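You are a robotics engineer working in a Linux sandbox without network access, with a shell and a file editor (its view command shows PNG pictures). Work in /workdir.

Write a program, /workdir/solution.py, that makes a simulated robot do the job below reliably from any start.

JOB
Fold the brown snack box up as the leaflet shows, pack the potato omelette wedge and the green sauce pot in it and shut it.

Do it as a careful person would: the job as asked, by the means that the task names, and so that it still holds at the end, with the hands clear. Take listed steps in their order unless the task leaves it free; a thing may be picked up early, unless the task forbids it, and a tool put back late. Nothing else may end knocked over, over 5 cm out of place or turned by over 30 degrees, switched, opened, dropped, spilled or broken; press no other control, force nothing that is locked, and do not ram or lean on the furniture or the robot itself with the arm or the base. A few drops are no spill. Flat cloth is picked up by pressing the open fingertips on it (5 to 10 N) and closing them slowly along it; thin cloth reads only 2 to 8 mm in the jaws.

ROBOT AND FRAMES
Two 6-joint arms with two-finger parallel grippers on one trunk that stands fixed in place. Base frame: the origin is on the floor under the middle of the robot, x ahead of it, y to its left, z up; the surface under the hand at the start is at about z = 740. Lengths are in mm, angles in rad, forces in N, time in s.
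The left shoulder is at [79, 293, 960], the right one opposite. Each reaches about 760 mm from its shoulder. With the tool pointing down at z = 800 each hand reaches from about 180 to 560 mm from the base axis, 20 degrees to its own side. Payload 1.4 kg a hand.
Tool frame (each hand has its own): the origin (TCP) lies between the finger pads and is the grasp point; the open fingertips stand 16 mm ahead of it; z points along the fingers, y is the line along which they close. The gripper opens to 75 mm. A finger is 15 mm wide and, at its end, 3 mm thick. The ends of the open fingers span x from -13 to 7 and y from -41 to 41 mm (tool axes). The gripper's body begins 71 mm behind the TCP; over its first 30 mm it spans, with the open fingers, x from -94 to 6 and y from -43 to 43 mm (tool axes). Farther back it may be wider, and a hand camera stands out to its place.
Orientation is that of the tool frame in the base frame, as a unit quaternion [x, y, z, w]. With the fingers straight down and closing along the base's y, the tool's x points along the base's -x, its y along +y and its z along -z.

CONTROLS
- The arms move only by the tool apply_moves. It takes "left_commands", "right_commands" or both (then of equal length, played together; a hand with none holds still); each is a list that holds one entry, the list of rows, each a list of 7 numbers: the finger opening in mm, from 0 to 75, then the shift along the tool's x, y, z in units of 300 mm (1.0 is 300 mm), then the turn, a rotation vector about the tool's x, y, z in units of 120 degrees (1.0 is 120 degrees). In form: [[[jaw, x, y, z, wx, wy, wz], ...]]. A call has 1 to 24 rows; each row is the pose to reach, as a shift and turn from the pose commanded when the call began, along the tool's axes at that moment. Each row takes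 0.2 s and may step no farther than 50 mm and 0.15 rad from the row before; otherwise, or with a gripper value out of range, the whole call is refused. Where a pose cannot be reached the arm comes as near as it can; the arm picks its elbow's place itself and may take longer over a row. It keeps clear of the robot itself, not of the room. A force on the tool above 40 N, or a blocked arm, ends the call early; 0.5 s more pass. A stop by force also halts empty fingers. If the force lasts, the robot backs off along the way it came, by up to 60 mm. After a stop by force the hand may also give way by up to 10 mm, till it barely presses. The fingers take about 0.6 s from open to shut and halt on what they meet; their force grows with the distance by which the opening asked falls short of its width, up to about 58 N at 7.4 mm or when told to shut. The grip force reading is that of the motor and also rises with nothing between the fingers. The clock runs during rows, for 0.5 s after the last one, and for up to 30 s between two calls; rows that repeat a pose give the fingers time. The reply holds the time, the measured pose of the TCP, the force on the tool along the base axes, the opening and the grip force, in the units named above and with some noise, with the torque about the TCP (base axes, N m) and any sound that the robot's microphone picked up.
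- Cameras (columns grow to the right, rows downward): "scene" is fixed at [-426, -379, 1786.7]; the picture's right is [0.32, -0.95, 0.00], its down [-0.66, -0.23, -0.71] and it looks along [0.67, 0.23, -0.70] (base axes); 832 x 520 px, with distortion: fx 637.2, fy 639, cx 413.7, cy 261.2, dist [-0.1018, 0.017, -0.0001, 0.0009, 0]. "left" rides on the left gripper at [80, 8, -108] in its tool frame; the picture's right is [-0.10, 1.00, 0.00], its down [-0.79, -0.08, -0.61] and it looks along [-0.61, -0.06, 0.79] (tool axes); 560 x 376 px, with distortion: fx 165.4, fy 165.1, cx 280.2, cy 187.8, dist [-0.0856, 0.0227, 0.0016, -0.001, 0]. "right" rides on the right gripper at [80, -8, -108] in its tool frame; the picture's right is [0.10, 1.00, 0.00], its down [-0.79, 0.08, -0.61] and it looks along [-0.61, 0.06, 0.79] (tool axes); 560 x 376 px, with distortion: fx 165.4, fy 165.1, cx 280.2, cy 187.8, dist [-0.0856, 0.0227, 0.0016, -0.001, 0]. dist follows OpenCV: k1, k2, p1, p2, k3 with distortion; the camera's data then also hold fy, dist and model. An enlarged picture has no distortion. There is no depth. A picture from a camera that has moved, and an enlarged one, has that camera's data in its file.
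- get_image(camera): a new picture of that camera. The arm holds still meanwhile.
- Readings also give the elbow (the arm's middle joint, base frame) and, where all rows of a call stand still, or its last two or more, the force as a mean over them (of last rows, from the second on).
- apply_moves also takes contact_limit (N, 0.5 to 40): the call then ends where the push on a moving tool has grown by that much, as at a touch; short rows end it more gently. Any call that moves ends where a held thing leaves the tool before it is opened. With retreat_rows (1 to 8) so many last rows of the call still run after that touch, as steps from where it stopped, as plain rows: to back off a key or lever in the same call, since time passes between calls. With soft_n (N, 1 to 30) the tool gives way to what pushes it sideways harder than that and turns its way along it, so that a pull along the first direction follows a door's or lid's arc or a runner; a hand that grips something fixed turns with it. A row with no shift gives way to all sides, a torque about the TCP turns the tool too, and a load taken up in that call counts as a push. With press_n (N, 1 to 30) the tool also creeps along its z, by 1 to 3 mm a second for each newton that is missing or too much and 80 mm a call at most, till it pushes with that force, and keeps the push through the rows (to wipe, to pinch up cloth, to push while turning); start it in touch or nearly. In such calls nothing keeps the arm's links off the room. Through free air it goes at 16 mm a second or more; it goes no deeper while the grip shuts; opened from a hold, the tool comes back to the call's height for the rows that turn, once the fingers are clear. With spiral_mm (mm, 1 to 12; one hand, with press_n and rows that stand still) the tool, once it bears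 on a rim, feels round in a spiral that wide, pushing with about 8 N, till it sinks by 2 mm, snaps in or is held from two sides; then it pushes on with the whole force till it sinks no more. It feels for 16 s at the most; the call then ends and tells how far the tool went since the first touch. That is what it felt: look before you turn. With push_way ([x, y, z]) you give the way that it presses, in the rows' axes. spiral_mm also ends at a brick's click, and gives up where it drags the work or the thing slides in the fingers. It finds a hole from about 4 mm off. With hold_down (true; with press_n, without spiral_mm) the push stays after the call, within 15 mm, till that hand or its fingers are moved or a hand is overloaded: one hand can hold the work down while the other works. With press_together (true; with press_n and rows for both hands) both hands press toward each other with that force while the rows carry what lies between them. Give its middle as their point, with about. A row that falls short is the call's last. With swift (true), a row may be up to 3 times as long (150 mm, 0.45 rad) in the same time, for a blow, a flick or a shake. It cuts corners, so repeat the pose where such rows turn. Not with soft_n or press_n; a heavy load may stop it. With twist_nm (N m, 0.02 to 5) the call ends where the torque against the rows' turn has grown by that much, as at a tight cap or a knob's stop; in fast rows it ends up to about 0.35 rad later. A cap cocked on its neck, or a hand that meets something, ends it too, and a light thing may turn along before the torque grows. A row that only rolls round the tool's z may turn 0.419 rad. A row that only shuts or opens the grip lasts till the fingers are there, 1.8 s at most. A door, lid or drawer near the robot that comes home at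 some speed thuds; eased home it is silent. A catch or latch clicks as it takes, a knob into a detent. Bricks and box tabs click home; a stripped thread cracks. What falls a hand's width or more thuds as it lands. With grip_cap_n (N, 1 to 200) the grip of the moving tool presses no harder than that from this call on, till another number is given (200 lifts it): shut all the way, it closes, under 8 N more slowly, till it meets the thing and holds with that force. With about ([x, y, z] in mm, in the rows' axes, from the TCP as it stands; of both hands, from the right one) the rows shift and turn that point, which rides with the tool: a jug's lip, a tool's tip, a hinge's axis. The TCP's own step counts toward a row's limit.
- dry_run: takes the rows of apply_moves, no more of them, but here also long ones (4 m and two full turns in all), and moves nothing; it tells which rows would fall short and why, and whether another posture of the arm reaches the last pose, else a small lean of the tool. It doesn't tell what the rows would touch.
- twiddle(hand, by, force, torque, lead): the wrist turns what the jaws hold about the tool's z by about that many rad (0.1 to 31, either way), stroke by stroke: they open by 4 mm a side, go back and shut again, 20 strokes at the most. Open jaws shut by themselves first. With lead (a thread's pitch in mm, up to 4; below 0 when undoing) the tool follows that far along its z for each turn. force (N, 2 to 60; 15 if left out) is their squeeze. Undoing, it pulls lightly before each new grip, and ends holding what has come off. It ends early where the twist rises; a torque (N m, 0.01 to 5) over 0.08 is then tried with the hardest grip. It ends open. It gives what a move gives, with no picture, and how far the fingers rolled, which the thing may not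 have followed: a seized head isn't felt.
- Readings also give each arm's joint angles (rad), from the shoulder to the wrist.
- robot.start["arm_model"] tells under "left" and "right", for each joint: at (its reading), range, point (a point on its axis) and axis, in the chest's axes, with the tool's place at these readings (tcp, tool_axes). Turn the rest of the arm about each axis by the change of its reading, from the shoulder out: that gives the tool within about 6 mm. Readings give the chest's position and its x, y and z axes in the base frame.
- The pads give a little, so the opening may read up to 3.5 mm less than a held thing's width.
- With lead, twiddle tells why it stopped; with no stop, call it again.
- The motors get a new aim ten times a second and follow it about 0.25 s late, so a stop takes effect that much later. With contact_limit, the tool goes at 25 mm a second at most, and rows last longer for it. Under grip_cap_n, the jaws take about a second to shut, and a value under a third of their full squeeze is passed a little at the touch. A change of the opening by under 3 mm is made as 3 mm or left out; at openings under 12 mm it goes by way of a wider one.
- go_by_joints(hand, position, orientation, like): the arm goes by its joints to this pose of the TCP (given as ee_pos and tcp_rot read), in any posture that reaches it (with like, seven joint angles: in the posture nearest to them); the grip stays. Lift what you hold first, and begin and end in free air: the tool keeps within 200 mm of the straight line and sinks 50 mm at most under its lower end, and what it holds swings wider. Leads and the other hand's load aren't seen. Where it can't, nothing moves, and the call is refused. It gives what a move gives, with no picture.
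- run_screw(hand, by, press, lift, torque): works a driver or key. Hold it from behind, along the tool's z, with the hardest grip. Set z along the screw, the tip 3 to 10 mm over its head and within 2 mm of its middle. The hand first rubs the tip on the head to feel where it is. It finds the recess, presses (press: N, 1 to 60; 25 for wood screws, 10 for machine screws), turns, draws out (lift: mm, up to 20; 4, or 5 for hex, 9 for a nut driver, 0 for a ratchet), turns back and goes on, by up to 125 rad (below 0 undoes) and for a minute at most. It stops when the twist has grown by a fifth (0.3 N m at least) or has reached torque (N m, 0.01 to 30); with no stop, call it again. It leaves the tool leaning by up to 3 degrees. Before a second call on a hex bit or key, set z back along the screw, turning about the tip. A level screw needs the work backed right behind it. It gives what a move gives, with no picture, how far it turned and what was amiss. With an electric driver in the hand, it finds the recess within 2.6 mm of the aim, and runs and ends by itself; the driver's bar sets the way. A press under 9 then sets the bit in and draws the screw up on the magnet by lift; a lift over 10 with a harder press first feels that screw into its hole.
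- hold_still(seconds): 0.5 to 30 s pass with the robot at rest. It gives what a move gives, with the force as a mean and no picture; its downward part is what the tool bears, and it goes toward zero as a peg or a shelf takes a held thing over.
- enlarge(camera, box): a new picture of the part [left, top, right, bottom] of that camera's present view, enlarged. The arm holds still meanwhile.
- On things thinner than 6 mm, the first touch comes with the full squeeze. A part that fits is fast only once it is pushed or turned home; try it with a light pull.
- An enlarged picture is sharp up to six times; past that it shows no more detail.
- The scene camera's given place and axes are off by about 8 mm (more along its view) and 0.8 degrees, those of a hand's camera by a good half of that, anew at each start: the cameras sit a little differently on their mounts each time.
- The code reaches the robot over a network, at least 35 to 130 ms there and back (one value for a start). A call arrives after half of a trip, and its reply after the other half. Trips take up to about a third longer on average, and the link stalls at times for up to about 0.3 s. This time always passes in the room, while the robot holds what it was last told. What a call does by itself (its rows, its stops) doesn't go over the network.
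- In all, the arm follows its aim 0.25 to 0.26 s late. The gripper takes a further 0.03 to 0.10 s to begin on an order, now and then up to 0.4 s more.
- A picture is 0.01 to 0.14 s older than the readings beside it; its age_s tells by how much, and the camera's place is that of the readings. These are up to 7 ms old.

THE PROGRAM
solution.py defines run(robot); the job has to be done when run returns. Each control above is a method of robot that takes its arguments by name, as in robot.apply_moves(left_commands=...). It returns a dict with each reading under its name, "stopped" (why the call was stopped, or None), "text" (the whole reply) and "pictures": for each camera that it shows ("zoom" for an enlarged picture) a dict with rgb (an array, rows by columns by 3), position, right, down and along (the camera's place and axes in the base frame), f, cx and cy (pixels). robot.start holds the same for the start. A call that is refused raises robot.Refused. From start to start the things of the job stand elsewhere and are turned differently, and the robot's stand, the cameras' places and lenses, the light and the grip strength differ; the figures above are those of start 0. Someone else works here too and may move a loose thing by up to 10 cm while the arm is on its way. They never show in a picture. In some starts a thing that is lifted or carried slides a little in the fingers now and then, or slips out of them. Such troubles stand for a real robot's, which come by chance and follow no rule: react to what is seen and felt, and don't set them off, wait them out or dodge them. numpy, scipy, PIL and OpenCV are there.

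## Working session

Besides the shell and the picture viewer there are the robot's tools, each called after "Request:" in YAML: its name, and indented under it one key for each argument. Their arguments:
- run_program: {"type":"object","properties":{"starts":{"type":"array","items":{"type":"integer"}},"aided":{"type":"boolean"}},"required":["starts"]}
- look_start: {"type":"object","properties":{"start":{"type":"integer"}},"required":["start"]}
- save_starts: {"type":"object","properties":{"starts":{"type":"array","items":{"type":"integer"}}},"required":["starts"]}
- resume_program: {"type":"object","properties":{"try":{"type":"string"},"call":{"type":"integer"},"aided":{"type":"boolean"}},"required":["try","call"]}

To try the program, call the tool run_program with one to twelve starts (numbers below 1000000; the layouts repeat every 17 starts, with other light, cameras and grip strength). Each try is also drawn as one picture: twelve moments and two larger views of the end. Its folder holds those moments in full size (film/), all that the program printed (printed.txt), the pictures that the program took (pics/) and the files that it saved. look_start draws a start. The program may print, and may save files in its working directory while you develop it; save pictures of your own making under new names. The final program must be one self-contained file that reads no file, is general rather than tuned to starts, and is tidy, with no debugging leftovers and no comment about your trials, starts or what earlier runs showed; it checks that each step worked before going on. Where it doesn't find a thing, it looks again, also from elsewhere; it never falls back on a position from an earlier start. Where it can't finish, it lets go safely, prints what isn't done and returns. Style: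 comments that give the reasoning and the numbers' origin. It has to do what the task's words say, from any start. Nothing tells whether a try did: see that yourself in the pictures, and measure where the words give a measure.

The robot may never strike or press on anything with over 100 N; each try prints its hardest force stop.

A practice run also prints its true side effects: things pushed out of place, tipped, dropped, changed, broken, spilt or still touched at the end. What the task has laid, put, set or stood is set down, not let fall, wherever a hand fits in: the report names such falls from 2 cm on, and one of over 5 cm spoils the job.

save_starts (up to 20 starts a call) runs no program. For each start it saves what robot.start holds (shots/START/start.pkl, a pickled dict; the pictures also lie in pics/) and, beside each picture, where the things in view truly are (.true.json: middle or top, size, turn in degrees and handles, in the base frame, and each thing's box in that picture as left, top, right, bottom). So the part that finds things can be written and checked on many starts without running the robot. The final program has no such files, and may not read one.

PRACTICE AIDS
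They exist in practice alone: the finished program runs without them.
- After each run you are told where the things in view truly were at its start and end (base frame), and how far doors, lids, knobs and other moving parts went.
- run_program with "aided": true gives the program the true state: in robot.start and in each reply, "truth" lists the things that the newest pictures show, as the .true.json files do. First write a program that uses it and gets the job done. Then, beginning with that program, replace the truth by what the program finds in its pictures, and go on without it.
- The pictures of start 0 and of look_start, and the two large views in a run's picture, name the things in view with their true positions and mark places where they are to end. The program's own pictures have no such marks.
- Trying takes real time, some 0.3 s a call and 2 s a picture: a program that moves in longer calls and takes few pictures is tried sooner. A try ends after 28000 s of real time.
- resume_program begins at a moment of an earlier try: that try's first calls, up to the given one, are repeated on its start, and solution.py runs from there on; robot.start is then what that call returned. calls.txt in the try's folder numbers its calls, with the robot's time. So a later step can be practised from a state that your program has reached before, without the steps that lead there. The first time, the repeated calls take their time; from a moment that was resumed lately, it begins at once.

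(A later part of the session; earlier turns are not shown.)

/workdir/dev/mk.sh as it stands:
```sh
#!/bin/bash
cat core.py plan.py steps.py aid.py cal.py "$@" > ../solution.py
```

```bash
cd /workdir/src; wc -l *.py; cat mk.sh
```

```text
   197 a_geo.py
   242 b_arm.py
   246 c_room.py
   422 d_eyes.py
    14 data40.py
    55 dry.py
   360 e_strokes.py
     9 ed.py
    11 ev.py
   446 f_hands.py
   460 g_job.py
    10 gr.py
    25 ld.py
    11 lifts.py
     7 show40.py
    26 sim.py
    14 t.py
    20 t2.py
    11 t3.py
    12 t4.py
    13 v.py
    13 vt.py
    16 vw.py
    84 x_aid.py
    31 x_data.py
    21 x_drag.py
     3 x_fix.py
    16 x_flap.py
    21 x_pinch.py
    20 x_shy.py
    12 x_sweep.py
    11 x_wedge.py
    30 x_wedge2.py
    33 x_wedge3.py
    31 x_wedge4.py
    36 x_wedge5.py
    38 x_wedge6.py
  3027 total
#!/bin/bash
# ./mk.sh            -> final program;  ./mk.sh "{'angles':1}" [extra.py] -> with dev hook
cd /workdir/src; cat a_geo.py b_arm.py c_room.py d_eyes.py e_strokes.py f_hands.py g_job.py > ../solution.py
if [ -n "$1" ]; then echo "CFG=$1" >> ../solution.py; cat x_aid.py $2 >> ../solution.py; fi
python -c "compile(open('../solution.py').read(),'s','exec')"
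077: all dents coincide with 'held thing left the tool' during closing (asked opening < measured). Asking -2.2 (made as -3) = no shortfall: 0/126 dents. -> staircase of such steps (feel_for).
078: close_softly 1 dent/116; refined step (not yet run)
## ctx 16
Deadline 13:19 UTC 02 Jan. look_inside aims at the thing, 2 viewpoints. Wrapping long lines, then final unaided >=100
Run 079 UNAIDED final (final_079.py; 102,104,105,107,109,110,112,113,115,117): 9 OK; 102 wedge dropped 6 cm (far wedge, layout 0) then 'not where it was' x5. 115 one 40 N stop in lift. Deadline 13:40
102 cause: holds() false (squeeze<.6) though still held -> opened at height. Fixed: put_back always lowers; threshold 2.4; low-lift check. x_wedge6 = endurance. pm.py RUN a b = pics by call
```

```bash
cd /workdir/src; cat f_hands.py
```

```text
# ------------------------------------------------------------------ looking, placing and carrying

# Where both arms reach the box most freely: x, y and yaw; and how far from there counts as one unit.
EASY_PLACE, EASY_RANGE = np.array([394, -63, -20]), np.array([45, 60, 22])
OVERLOOKS = (), (.45, 0, 1.3, 1.2), (.75, .1, 1.3, 1.48)  # postures, as for raised, that show the whole table
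WIDTH = {'pot': 52, 'wedge': 46}  # between the pads


class Hands(Eyes):
    """What all the steps share: looks, presses, and making room."""

    def __init__(self, robot):
        super().__init__(robot)
        self.overview = []  # the last pictures of the whole table
        self.latched = self.pressed_home = False  # the front wall's tabs, and the lid
        self.packed = set()
        self.unsure = {}  # the creases that a step has begun on, with the range in which each may now be

    def in_base(self, path):
        waypoints = [w if isinstance(w, tuple) else (w,) for w in path]
        return [(self.box @ w[0], *w[1:2], *(self.box[:3, :3] @ push for push in w[2:])) for w in waypoints]

    def move(self, arm, path, **options):
        """As go, for a path in the box frame."""
        self.go(arm, self.in_base(path), **options)

    def tips_in_box(self, arm):
        return apply(inv(self.box), arm.tips()[:3, 3])

    def survey(self):
        """Three pictures of the table from each hand, taken from above the leaflet's top."""
        self.overview = []
        for arm in self.arms:
            self.go_home(arm)
        for arm in self.arms:
            for joints in OVERLOOKS:
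                self.travel(arm, self.raised(arm, *joints), 75)
                self.overview.append(self.snap(arm))
            self.go_home(arm)

    def seek(self, name):
        """Find a thing in the overview; failing that, in new pictures from nearer and from farther out."""
        if self.find_thing(name, self.overview, (520, 100), 340) > FOUND:
            return
        self.survey()
        views = list(self.overview)
        for arm in self.arms:
            for joints in ((-.4, .3, 1.1, 1.1), (.1, .5, .8, 1.3), (.5, .5, .8, 1.3)):
                self.travel(arm, self.raised(arm, *joints), 75)
                views.append(self.snap(arm))
            self.go_home(arm)
        for some in [views] + [[view] for view in views]:
            if self.find_thing(name, some, (520, 100), 420) > FOUND:
                return
        raise Setback(f'the {name} is not to be seen')

    def calibrate(self, arm, count=9):
        """Picture the flat blank from postures that differ as much as can be: this shows the arm's errors."""
        chance, weights = np.random.default_rng(0), [2, 1, 1, 1.5, 1.5, 1]
        places = apply(self.box, chance.uniform([-150, -170, 85], [150, 170, 170], (2000, 3)))
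        T = pose(places, ANY[chance.integers(len(ANY), size=len(places))])
        eye, (q, spare, _) = (T @ CAMERA)[:, :3, 3], arm.posture(T)
        target = eye + T[:, :3, 2] * ((TABLE - eye[:, 2]) / T[:, 2, 2])[:, None]
        good = (spare > 20) & (self.free_room(arm, T, 0) > 35) & (norm(target - self.box[:3, 3]) < 130)
        T, q, chosen = T[good], q[good] * weights, []
        while len(chosen) < min(count, len(q)):
            chosen.append(np.argmax(norm(q[:, None] - np.r_[q[chosen], [q.mean(0)]]).min(1)))
        while chosen:
            nearest = chosen.pop(np.argmin(abs(q[chosen] - arm.q * weights).max(1)))
            self.travel(arm, T[nearest], 0)
            self.follow([self.snap(arm)], 0)
        self.go_home(arm)

    def viewpoints(self, arm, target, count):
        """Reachable poses all round a point in the box frame that have it in the free part of the picture."""
        chance = np.random.default_rng(0)
        R = ANY[chance.integers(len(ANY), size=1500)]
        # The fingers hide the picture's lower middle, so the point may lie up to 50 degrees to either side of them.
        rays = unit(np.c_[chance.uniform([-.55, -1.2], [-.12, 1.2], (len(R), 2)), np.ones(len(R))])
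        eyes = target - (R @ rays[..., None])[..., 0] * chance.uniform(190, 330, (len(R), 1))
        T = pose(eyes - R @ CAMERA[:3, 3], R)
        T = T[(T[:, 2, 3] > 40) & (arm.posture(self.box @ T)[1] > 15)]
        room = np.minimum(self.room(arm, self.box @ T, 0), box_room(T, 0, self.angles))
        return self.box @ T[room > 28][:count]

    def inspect(self, ranges, count=2, arm=None):
        """Measure the creases named in ranges, whose angles may be anywhere from low to high.

        The pictures are taken from where the outline tells most about them. Only the given arm moves, if any is.
        """
        names, views, options = list(ranges), [], []
        panels = dict(zip(NAMES, panel_corners(self.angles)))
        target = np.mean([panels[name].mean(0) for name in ranges], 0)
        for seer in [arm] if arm else self.arms:
            T = self.viewpoints(seer, target, 50)
            for T in T[self.from_other(seer, T, 0) > 15] if arm else T:
                options.append((seer, T, self.telling(seer.view.moved(T), names)))
        known = np.eye(len(names)) / 8 ** 2
        while options and len(views) < count:
            worth = [np.linalg.slogdet(known + told)[1] / len(names) - .12 * abs(seer.posture(T)[0] - seer.q).max()
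                     for seer, T, told in options]
            seer, T, told = options.pop(np.argmax(worth))
            known = known + told
            if not arm:
                self.go_home(self.other(seer))
            self.travel(seer, T, 0)
            views.append(self.snap(seer))
            options = [option for option in options if norm((option[1] @ CAMERA - T @ CAMERA)[:3, 3]) > 90]
        self.measure(views, ranges)
        self.unsure = {}

    def measure(self, views, ranges):
        # Back wall and lid make up for each other, so neither can be found alone.
        pair = {name: ranges[name] for name in OPEN if name in ranges}
        before, fits = (self.state(), self.spread), []
        for attempt in range(3):
            # A box that has shifted misleads the search. So a poor fit is repeated from where the box is found
            # with the angles that were expected, and from where the last fit put it.
            box = self.box
            self.set_state(before[0].copy())
            self.spread = before[1].copy()
            if attempt == 1:
                self.follow(views, 4)
                box = self.box
                self.set_state(before[0].copy())
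                self.spread = before[1].copy()
            self.box = box
            for group in [pair] * bool(pair) + [{name: span} for name, span in ranges.items() if name not in pair]:
                self.scan(views, group)
            self.doubt(ANGLE_PART, [min(8, np.ptp(ranges[name]) / 5) if name in ranges else .5 for name in CREASES])
            fits.append((*self.follow(views), self.state(), self.spread))
            if fits[-1][0] > .8 * fits[-1][1]:
                break
        agree, sought, x, self.spread = max(fits, key=lambda fit: 1.6 * fit[0] - .6 * fit[1])
        self.set_state(x)
        self.expect(**{name: np.clip(self.angles[name], low - 2, high + 2) for name, (low, high) in ranges.items()})
        return agree, sought

    def approach(self, arm, T, jaw):
        """Come to a stroke's first pose and look again, since the box may have been moved meanwhile."""
        before = self.box
        self.travel(arm, self.box @ T, jaw)
        agree, sought = self.follow([self.snap(arm)])
        if np.greater(distance(before, self.box), (14, .08)).any() or agree < .3 * sought - 10:
            raise Setback('the box is not where it was')

    def press(self, arm, path, jaw, force):
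        self.approach(arm, path[0], jaw)
        T = path[1]
        # The last millimetres and the first newtons come slowly: a fingertip that lands at 30 mm/s strikes with 40 N.
        pushes = [(T, jaw, -push * UP) for push in (1, 2, 3, *np.linspace(4.5, force, 6))]
        self.move(arm, [shift(T, z * UP) for z in (20, 10, 7, 5, 3, 1.5, 0)] + pushes)
        # Under this push the arm bends, so that its readings put the fingertips up to 8 mm too low.
        if not -14 < self.tips_in_box(arm)[2] - T[2, 3] < 7:
            raise Setback(f'the {arm.name} fingertips did not come down on the card')

    def let_up(self, arm):
        self.go(arm, [arm.aim, shift(arm.aim, 8 * UP)], hold=0)
        self.withdraw(arm)

    def grip_wall(self, arm, path):
        self.approach(arm, path[0], 32)
        self.move(arm, [path[2], (path[2], 0)], hold=5, grip_cap_n=25)
        if arm.opening > 12 or self.tips_in_box(arm)[2] > 52:
            raise Setback('the wall is not between the fingers')

    def let_go(self, arm, jaw=30):
        self.go(arm, [arm.aim], hold=0)
        self.go(arm, [(arm.aim, jaw)], hold=3, grip_cap_n=200)
        self.withdraw(arm)

    def best_plan(self, box, demand, **options):
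        """A demand lists alternatives, each the arguments of plan; either arm may take the lead."""
        return max((self.plan(arm, box, *choice, **options) for choice in demand for arm in self.arms),
                   key=lambda plan: plan.merit)

    def arrange(self, *demands):
        """Bring the box to where all the demands can be met, clear things away, and plan the first demand."""
        for moves in range(5):
            goal, _ = self.placement(demands, content=moves > 0 or not self.handles())
            stays = goal is self.box
            self.clear_way(goal, demands[0], 12 if stays or self.handles() else 28)  # a sliding blank may turn a little
            if stays:
                break
            self.drag(goal)
        plan = self.best_plan(self.box, demands[0], ignore=self.packed)
        if plan.room < -8:
            raise Setback('there is no room for the hands')
        if len(plan.paths) == 1:
            self.go_home(self.other(plan.arm))
        return plan

    def clear_way(self, goal, demand, margin):
        """Park the things that the box would meet on its way to the goal, or the hands when it is there."""
        on_the_way = [between(self.box, goal, part) for part in np.linspace(0, 1, 6)]
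        for name in sorted(set(self.things) - self.packed):
            footprint = apply(self.things[name], FOOTPRINT[name])
            without, beside = (self.best_plan(goal, demand, ignore=set(self.things) - there, effort=1).room
                               for there in (set(), {name}))
            if self.from_card(footprint, on_the_way).min() < margin or beside < min(without, 6) - 3:
                self.park(name, on_the_way)

    def handles(self):
        """The walls by which the box can be towed."""
        return [name for name in ('wall+', 'wall-') if 75 < self.angles[name] < 110] + ['front'] * self.latched

    def from_card(self, points, boxes):
        """The least distance of points from any panel, with the box at any of these poses."""
        return np.min([panel_distance(name, box @ frame, points)
                       for box in boxes for name, frame in panel_frames(self.angles).items()], 0)

    def box_fits(self, boxes):
        """The room that the box has at these poses: off the leaflet and the beam, with its weight on the table."""
        blank = np.c_[EDGES[::6, 2:4], 0 * EDGES[::6, 0]]
        points = apply(boxes, folded(panel_frames(self.angles), EDGE_PANEL[::6], blank))
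        weight = apply(boxes, [(x, y, 0) for x in (-70, 70) for y in (-55, 55)] + [(0, -150, 0)])
        return np.minimum(np.minimum(self.leaflet_distance(points) - 18, beam_distance(points) - 10).min(-1),
                          self.inside_edge(weight).min(-1))

    def judge(self, box, first, *later):
        """The merit and room of demands with the box at that pose, things aside. For later ones it can still move."""
        plans = [self.best_plan(box, first, ignore=self.things, effort=1)]
        if plans[0].room < -25:
            return -999, plans[0].room
        plans += [self.best_plan(box, demand, ignore=self.things, effort=1) for demand in later]
        worst = 0 if self.handles() else -30
        return plans[0].merit + sum(max(plan.merit, worst) for plan in plans[1:]), min(plan.room for plan in plans)

    def placement(self, demands, content):
        """Where the box should lie, and the merit: where it is if that will do, else near the easy place."""
        now = flat(self.box)
        score, room = self.judge(self.box, *demands)
        remote = norm((now - EASY_PLACE) / EASY_RANGE)
        best, enough = (self.box, score - 2 * remote, room), 0
        if room >= 6 and (content or remote < 2.5):
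            return best[:2]
        # With no wall to hold it by, the blank can be shifted but not turned.
        yaws = EASY_PLACE[2] + np.arange(-84, 85, 12) if self.handles() else now[2:]
        places = np.array([(*(EASY_PLACE[:2] + (x, y)), yaw)
                           for x in range(-100, 200, 25) for y in range(-210, 240, 30) for yaw in yaws])
        poses = [np.array([on_table(*place) for place in now + (places - now) * part]) for part in (1, .75, .5, .25)]
        # The way there need be no clearer than where the box lies now.
        there, *on_the_way = map(self.box_fits, poses)
        good = (there > 0) & (np.min(on_the_way, 0) > min(self.box_fits(self.box), 0) - 3)
        cost = 2 * norm((places - EASY_PLACE) / EASY_RANGE) + 4
        cost += (.5 if self.handles() else 3) * norm((places - now) / EASY_RANGE)
        for k in np.flatnonzero(good)[np.argsort(cost[good])][:260]:
            score, room = self.judge(poses[0][k], *demands)
            if score - cost[k] > best[1]:
                best = poses[0][k], score - cost[k], room
            enough += best[2] >= 6
            if enough > 10:
                break
        return best[:2]

    def drag(self, goal):
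        """Move the box toward a pose: by a wall if one stands, else under the open fingertips."""
        kinds = [(wall_handles(name, self.angles), True) for name in self.handles()]
        kinds += [(slides(self.angles), False)] * (not self.latched)
        options = []
        for part, (strokes, firm), arm in itertools.product((1, .5, .25), kinds, self.arms):
            end = between(self.box, goal if firm else pose(goal[:3, 3], self.box[:3, :3]), part)
            T = np.array([between(self.box, end, k) for k in (0, .33, .67, 1)])[:, None, None] @ strokes.T
            q, spare, _ = arm.posture(T)
            room = np.minimum(spare, self.room(arm, T, strokes.jaw, self.packed)).min((0, 2)) - 12 * (not firm)
            if not firm:
                room = np.minimum(room, self.inside_edge(hand_points(COARSE[[0, 4]], T, 70)).min((0, 2, 3)) - 25)
            room = np.where(abs(np.diff(q, axis=0)).max((0, 2, 3)) > 2, -99, np.minimum(room, strokes.room))
            score = merit(room) - strokes.cost + 20 * part + 25 * firm - 99 * (room < -6)
            options.append((score.max(), arm, strokes.T[score.argmax()], end, firm))
        score, arm, path, end, firm = max(options, key=lambda option: option[0])
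        if score < -50:
            raise Setback('no hand can move the box')
        self.go_home(self.other(arm))
        (self.tow if firm else self.slide)(arm, path, end)

    def tow(self, arm, path, end):
        self.grip_wall(arm, path)
        start, grip = self.box, inv(self.box) @ arm.tips()
        self.go(arm, [end @ inv(self.box) @ arm.aim], step=12, twist=.05, hold=3)
        self.box = on_table(*flat(arm.tips() @ inv(grip)))
        self.doubt(BOX_PART, [4, 4, 2])
        self.things.update({name: self.box @ inv(start) @ self.things[name] for name in self.packed})
        self.let_go(arm)
        self.follow([self.snap(arm)])

    def slide(self, arm, path, end):
        self.press(arm, path, 70, 15)
        way, grip = end[:3, 3] - self.box[:3, 3], inv(self.box) @ arm.tips()
        # The soft arm is led by the table's friction, about a third of the push.
        push = 5 * unit(way) - 15 * UP
        self.go(arm, [(arm.aim, 70, push), (shift(arm.aim, way), 70, push)], step=10, hold=2)
        self.box = on_table(*flat(arm.tips() @ inv(grip)))
        self.doubt(BOX_PART, [15, 15, 6])
        arm.aim = shift(arm.aim, (arm.tips() - arm.aim)[:3, 3] * [1, 1, 0])
        self.go(arm, [(arm.aim, 70, -10 * UP)], hold=0)
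        self.let_up(arm)
        near = self.snap(arm)
        self.travel(arm, self.raised(arm, *OVERLOOKS[1]), 75)
        self.follow([near, self.snap(arm)])

    def park(self, name, boxes):
        """Set a thing aside, on this table and well clear of the box at all these poses."""
        grid = table_grid((520, 100), 240, 12)
        floor = cv2.dilate(agreement(self.overview, by_colour(like_floor), grid), np.ones((9, 9), 'u1'))
        spots = grid[floor < .3]
        clear = [self.from_card(spots, boxes + [on_table(*EASY_PLACE)]), 1.5 * self.inside_edge(spots),
                 self.leaflet_distance(spots)]
        clear += [norm(spots - place[:3, 3]) - 10 for other, place in self.things.items() if other != name]
        cost = .05 * norm(spots - [430, 170, TABLE]) - .25 * np.minimum(np.min(clear, 0), 115)
        cost[np.min(clear, 0) < 55] = np.inf
        best = []
        while len(best) < 16 and cost.min() < np.inf:
            best.append((cost.min(), spots[cost.argmin()]))
            cost[norm(spots - best[-1][1]) < 45] = np.inf
        places = np.array([inv(self.box) @ on_table(*spot[:2], yaw) for _, spot in best for yaw in range(0, 360, 45)])
        if not best or not self.carry(name, places, np.repeat([cost for cost, _ in best], 8)):
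            self.rake(name)

    def rake(self, name):
        """Draw a thing that no hand can grasp toward a shoulder."""
        place, options = self.things[name], []
        for arm, length, angle in itertools.product(self.arms, (70, 35), range(-60, 61, 15)):
            way = length * turn(z=angle) @ unit((arm.points[0] - place[:3, 3]) * [1, 1, 0])
            track = place[:3, 3] + np.outer([.5, 1], way)
            clear = [self.from_card(track, [self.box]), self.leaflet_distance(track)]
            clear += [norm(track - T[:3, 3]) - 35 for other, T in self.things.items() if other != name]
            if np.min(clear) > 45:
                strokes = rakes(name, inv(self.box) @ place, way @ self.box[:3, :3], self.angles)
                (k, *_), (room, *_), (score, *_) = self.rate(arm, strokes, self.box, (name,))
                options.append((score + .2 * length * cosd(angle), room, arm, strokes.T[k], way))
        _, room, arm, path, way = max(options, key=lambda option: option[0], default=(0, -99, None, None, None))
        if room < -5:
            raise Setback(f'no hand can reach the {name}')
        self.go_home(self.other(arm))
        self.travel(arm, self.box @ path[0], 0)
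        self.check_thing(name, arm)
        path = shift(self.box @ path, self.things[name][:3, 3] - place[:3, 3])
        # A push of 1 N keeps the fingers down behind it, and leaves no dent.
        push = .7 * unit(way) - UP
        self.go(arm, [shift(path[1], 15 * UP), path[1], (path[1], 0, push), (path[2], 0, push), *path[2:]], step=8)
        self.find_thing(name, [self.snap(arm)], place[:3, 3] + way / 2, 120)
        raise Setback(f'the {name} had to be drawn nearer first')

    def check_thing(self, name, arm, close=False):
        """It may have been moved while the arm was on its way. Close by, a finger or glare may hide part of it."""
        place = self.things[name]
        if self.find_thing(name, [self.snap(arm)], place[:3, 3], 120, place[2, 3] - TABLE) < 2 * FOUND and close:
            self.things[name] = place
        if name not in self.things or np.greater(distance(place, self.things[name]), (14, .25)).any():
            raise Setback(f'the {name} is not where it was')

    def carry(self, name, places, cost):
        """Take a thing to the best of these places in the box frame; False where no hand can."""
        def descents(T, jaw, **options):
            return Strokes([shift(T, z * UP) for z in np.linspace(0, height, 4)], jaw, [self.angles] * 4, **options)

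        width, (G, effort) = WIDTH[name], grasps(name)
        height = 100 if self.angles['wall+'] > 20 else 50
        takes = descents(inv(self.box) @ self.things[name] @ G, min(width + 28, 75), cost=effort, tags=G)
        options = []
        for arm in self.arms:
            index, room, score = self.rate(arm, takes, self.box, (name,))
            grips = np.array([takes.tags[k] for k in index[room > -3]]).reshape(-1, 4, 4)
            if len(grips):
                puts = descents((places @ grips[:, None]).reshape(-1, 4, 4), width + 10,
                                cost=(cost - score[room > -3, None]).ravel(),
                                tags=list(np.ndindex(len(grips), len(places))))
                (k, *_), (room, *_), (score, *_) = self.rate(arm, puts, self.box, (name,))
                if room > -3:
                    options.append((score, arm, grips[puts.tags[k][0]], places[puts.tags[k][1]]))
        if not options:
            return False
        _, arm, grip, place = max(options, key=lambda option: option[0])
        self.go_home(self.other(arm))
        self.take_up(arm, name, grip, height)
        self.travel(arm, shift(self.box @ place @ grip, height * UP), pace=.5)
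        self.set_down(arm, name, place, grip)
        return True

    def take_up(self, arm, name, grip, height):
        width, place = WIDTH[name], self.things[name]
        self.travel(arm, shift(place @ grip, max(height, 70) * UP), min(width + 28, 75))
        for hover in (34, 0):
            self.check_thing(name, arm, close=not hover)
            self.go(arm, [shift(self.things[name] @ grip, hover * UP)], step=12)
        self.go(arm, [(arm.aim, width + 8)], hold=5, grip_cap_n=2)
        if name == 'wedge':
            self.close_softly(arm, width)
        else:
            self.go(arm, [(arm.aim, width - 10)], hold=6, grip_cap_n=7.5)
        # Empty fingers at rest read 0.2 N at most.
        if arm.squeeze < .6 or abs(arm.opening - width) > 8:
            raise Setback(f'the {name} is not between the fingers')
        taken = arm.aim
        self.load = arm, taken
        del self.things[name]
        # A grip that will not hold should show it while the thing is still low. Under 1.5 N the wedge tips in it.
        self.go(arm, [shift(taken, 18 * UP)], step=4, hold=4)
        if arm.squeeze < 1.3:
            raise Setback(f'the {name} sits too loosely in the fingers')
        self.go(arm, [shift(taken, height * UP)], step=12)

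    def close_softly(self, arm, width):
        """The wedge answers with 2 N per mm and dents at 7 N, and a grip that is capped by force overshoots by more.

        So the fingers feel for it a millimetre at a time. They step by 3 mm at least, so each try starts from wider.
        It asks for only 2.1 of those 3 mm: fingers that stop short of what was asked would squeeze on.
        """
        gap = width + 5
        for _ in range(12):
            if arm.squeeze > 2.4:
                return
            self.go(arm, [(arm.aim, gap + 5)] * 3 + [(arm.aim, gap)], hold=2, grip_cap_n=200)
            gap = arm.opening
            self.go(arm, [(arm.aim, gap - 2.1)], hold=3)
            gap -= .6 if arm.squeeze > 1 else 1

    def set_down(self, arm, name, place, grip):
        before = self.box
        self.follow([self.snap(arm)])
        if np.greater(distance(before, self.box), (14, .08)).any():
            raise Setback('the box is not where it was')
        self.move(arm, [shift(place @ grip, 20 * UP)], step=15, hold=0)
        self.move(arm, [shift(place @ grip, -UP)], step=5, hold=2)
        self.release_load(arm)
        self.things[name] = self.box @ place
        if name == 'pot':  # it is round, and find_thing gives it no turn either
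            self.things[name] = pose(self.things[name][:3, 3])

    def put_back(self):
        """However slack the grip has become, the fingers open only once they are down at the table again."""
        arm, taken = self.load
        if norm((arm.aim - taken)[:2, 3]) > 25:
            self.travel(arm, shift(taken, 100 * UP), pace=.5)
        with contextlib.suppress(Setback):  # a stop on the way down means that the table is reached
            self.go(arm, [shift(taken, 10 * UP)], step=12, hold=0)
            self.go(arm, [taken], step=4, hold=2)
        self.release_load(arm)

    def release_load(self, arm):
        arm.jaw = arm.opening + 10
        self.go(arm, [arm.aim], hold=3, grip_cap_n=200)
        self.load = None
        self.go(arm, [shift(arm.aim, 100 * UP)], step=15)
```

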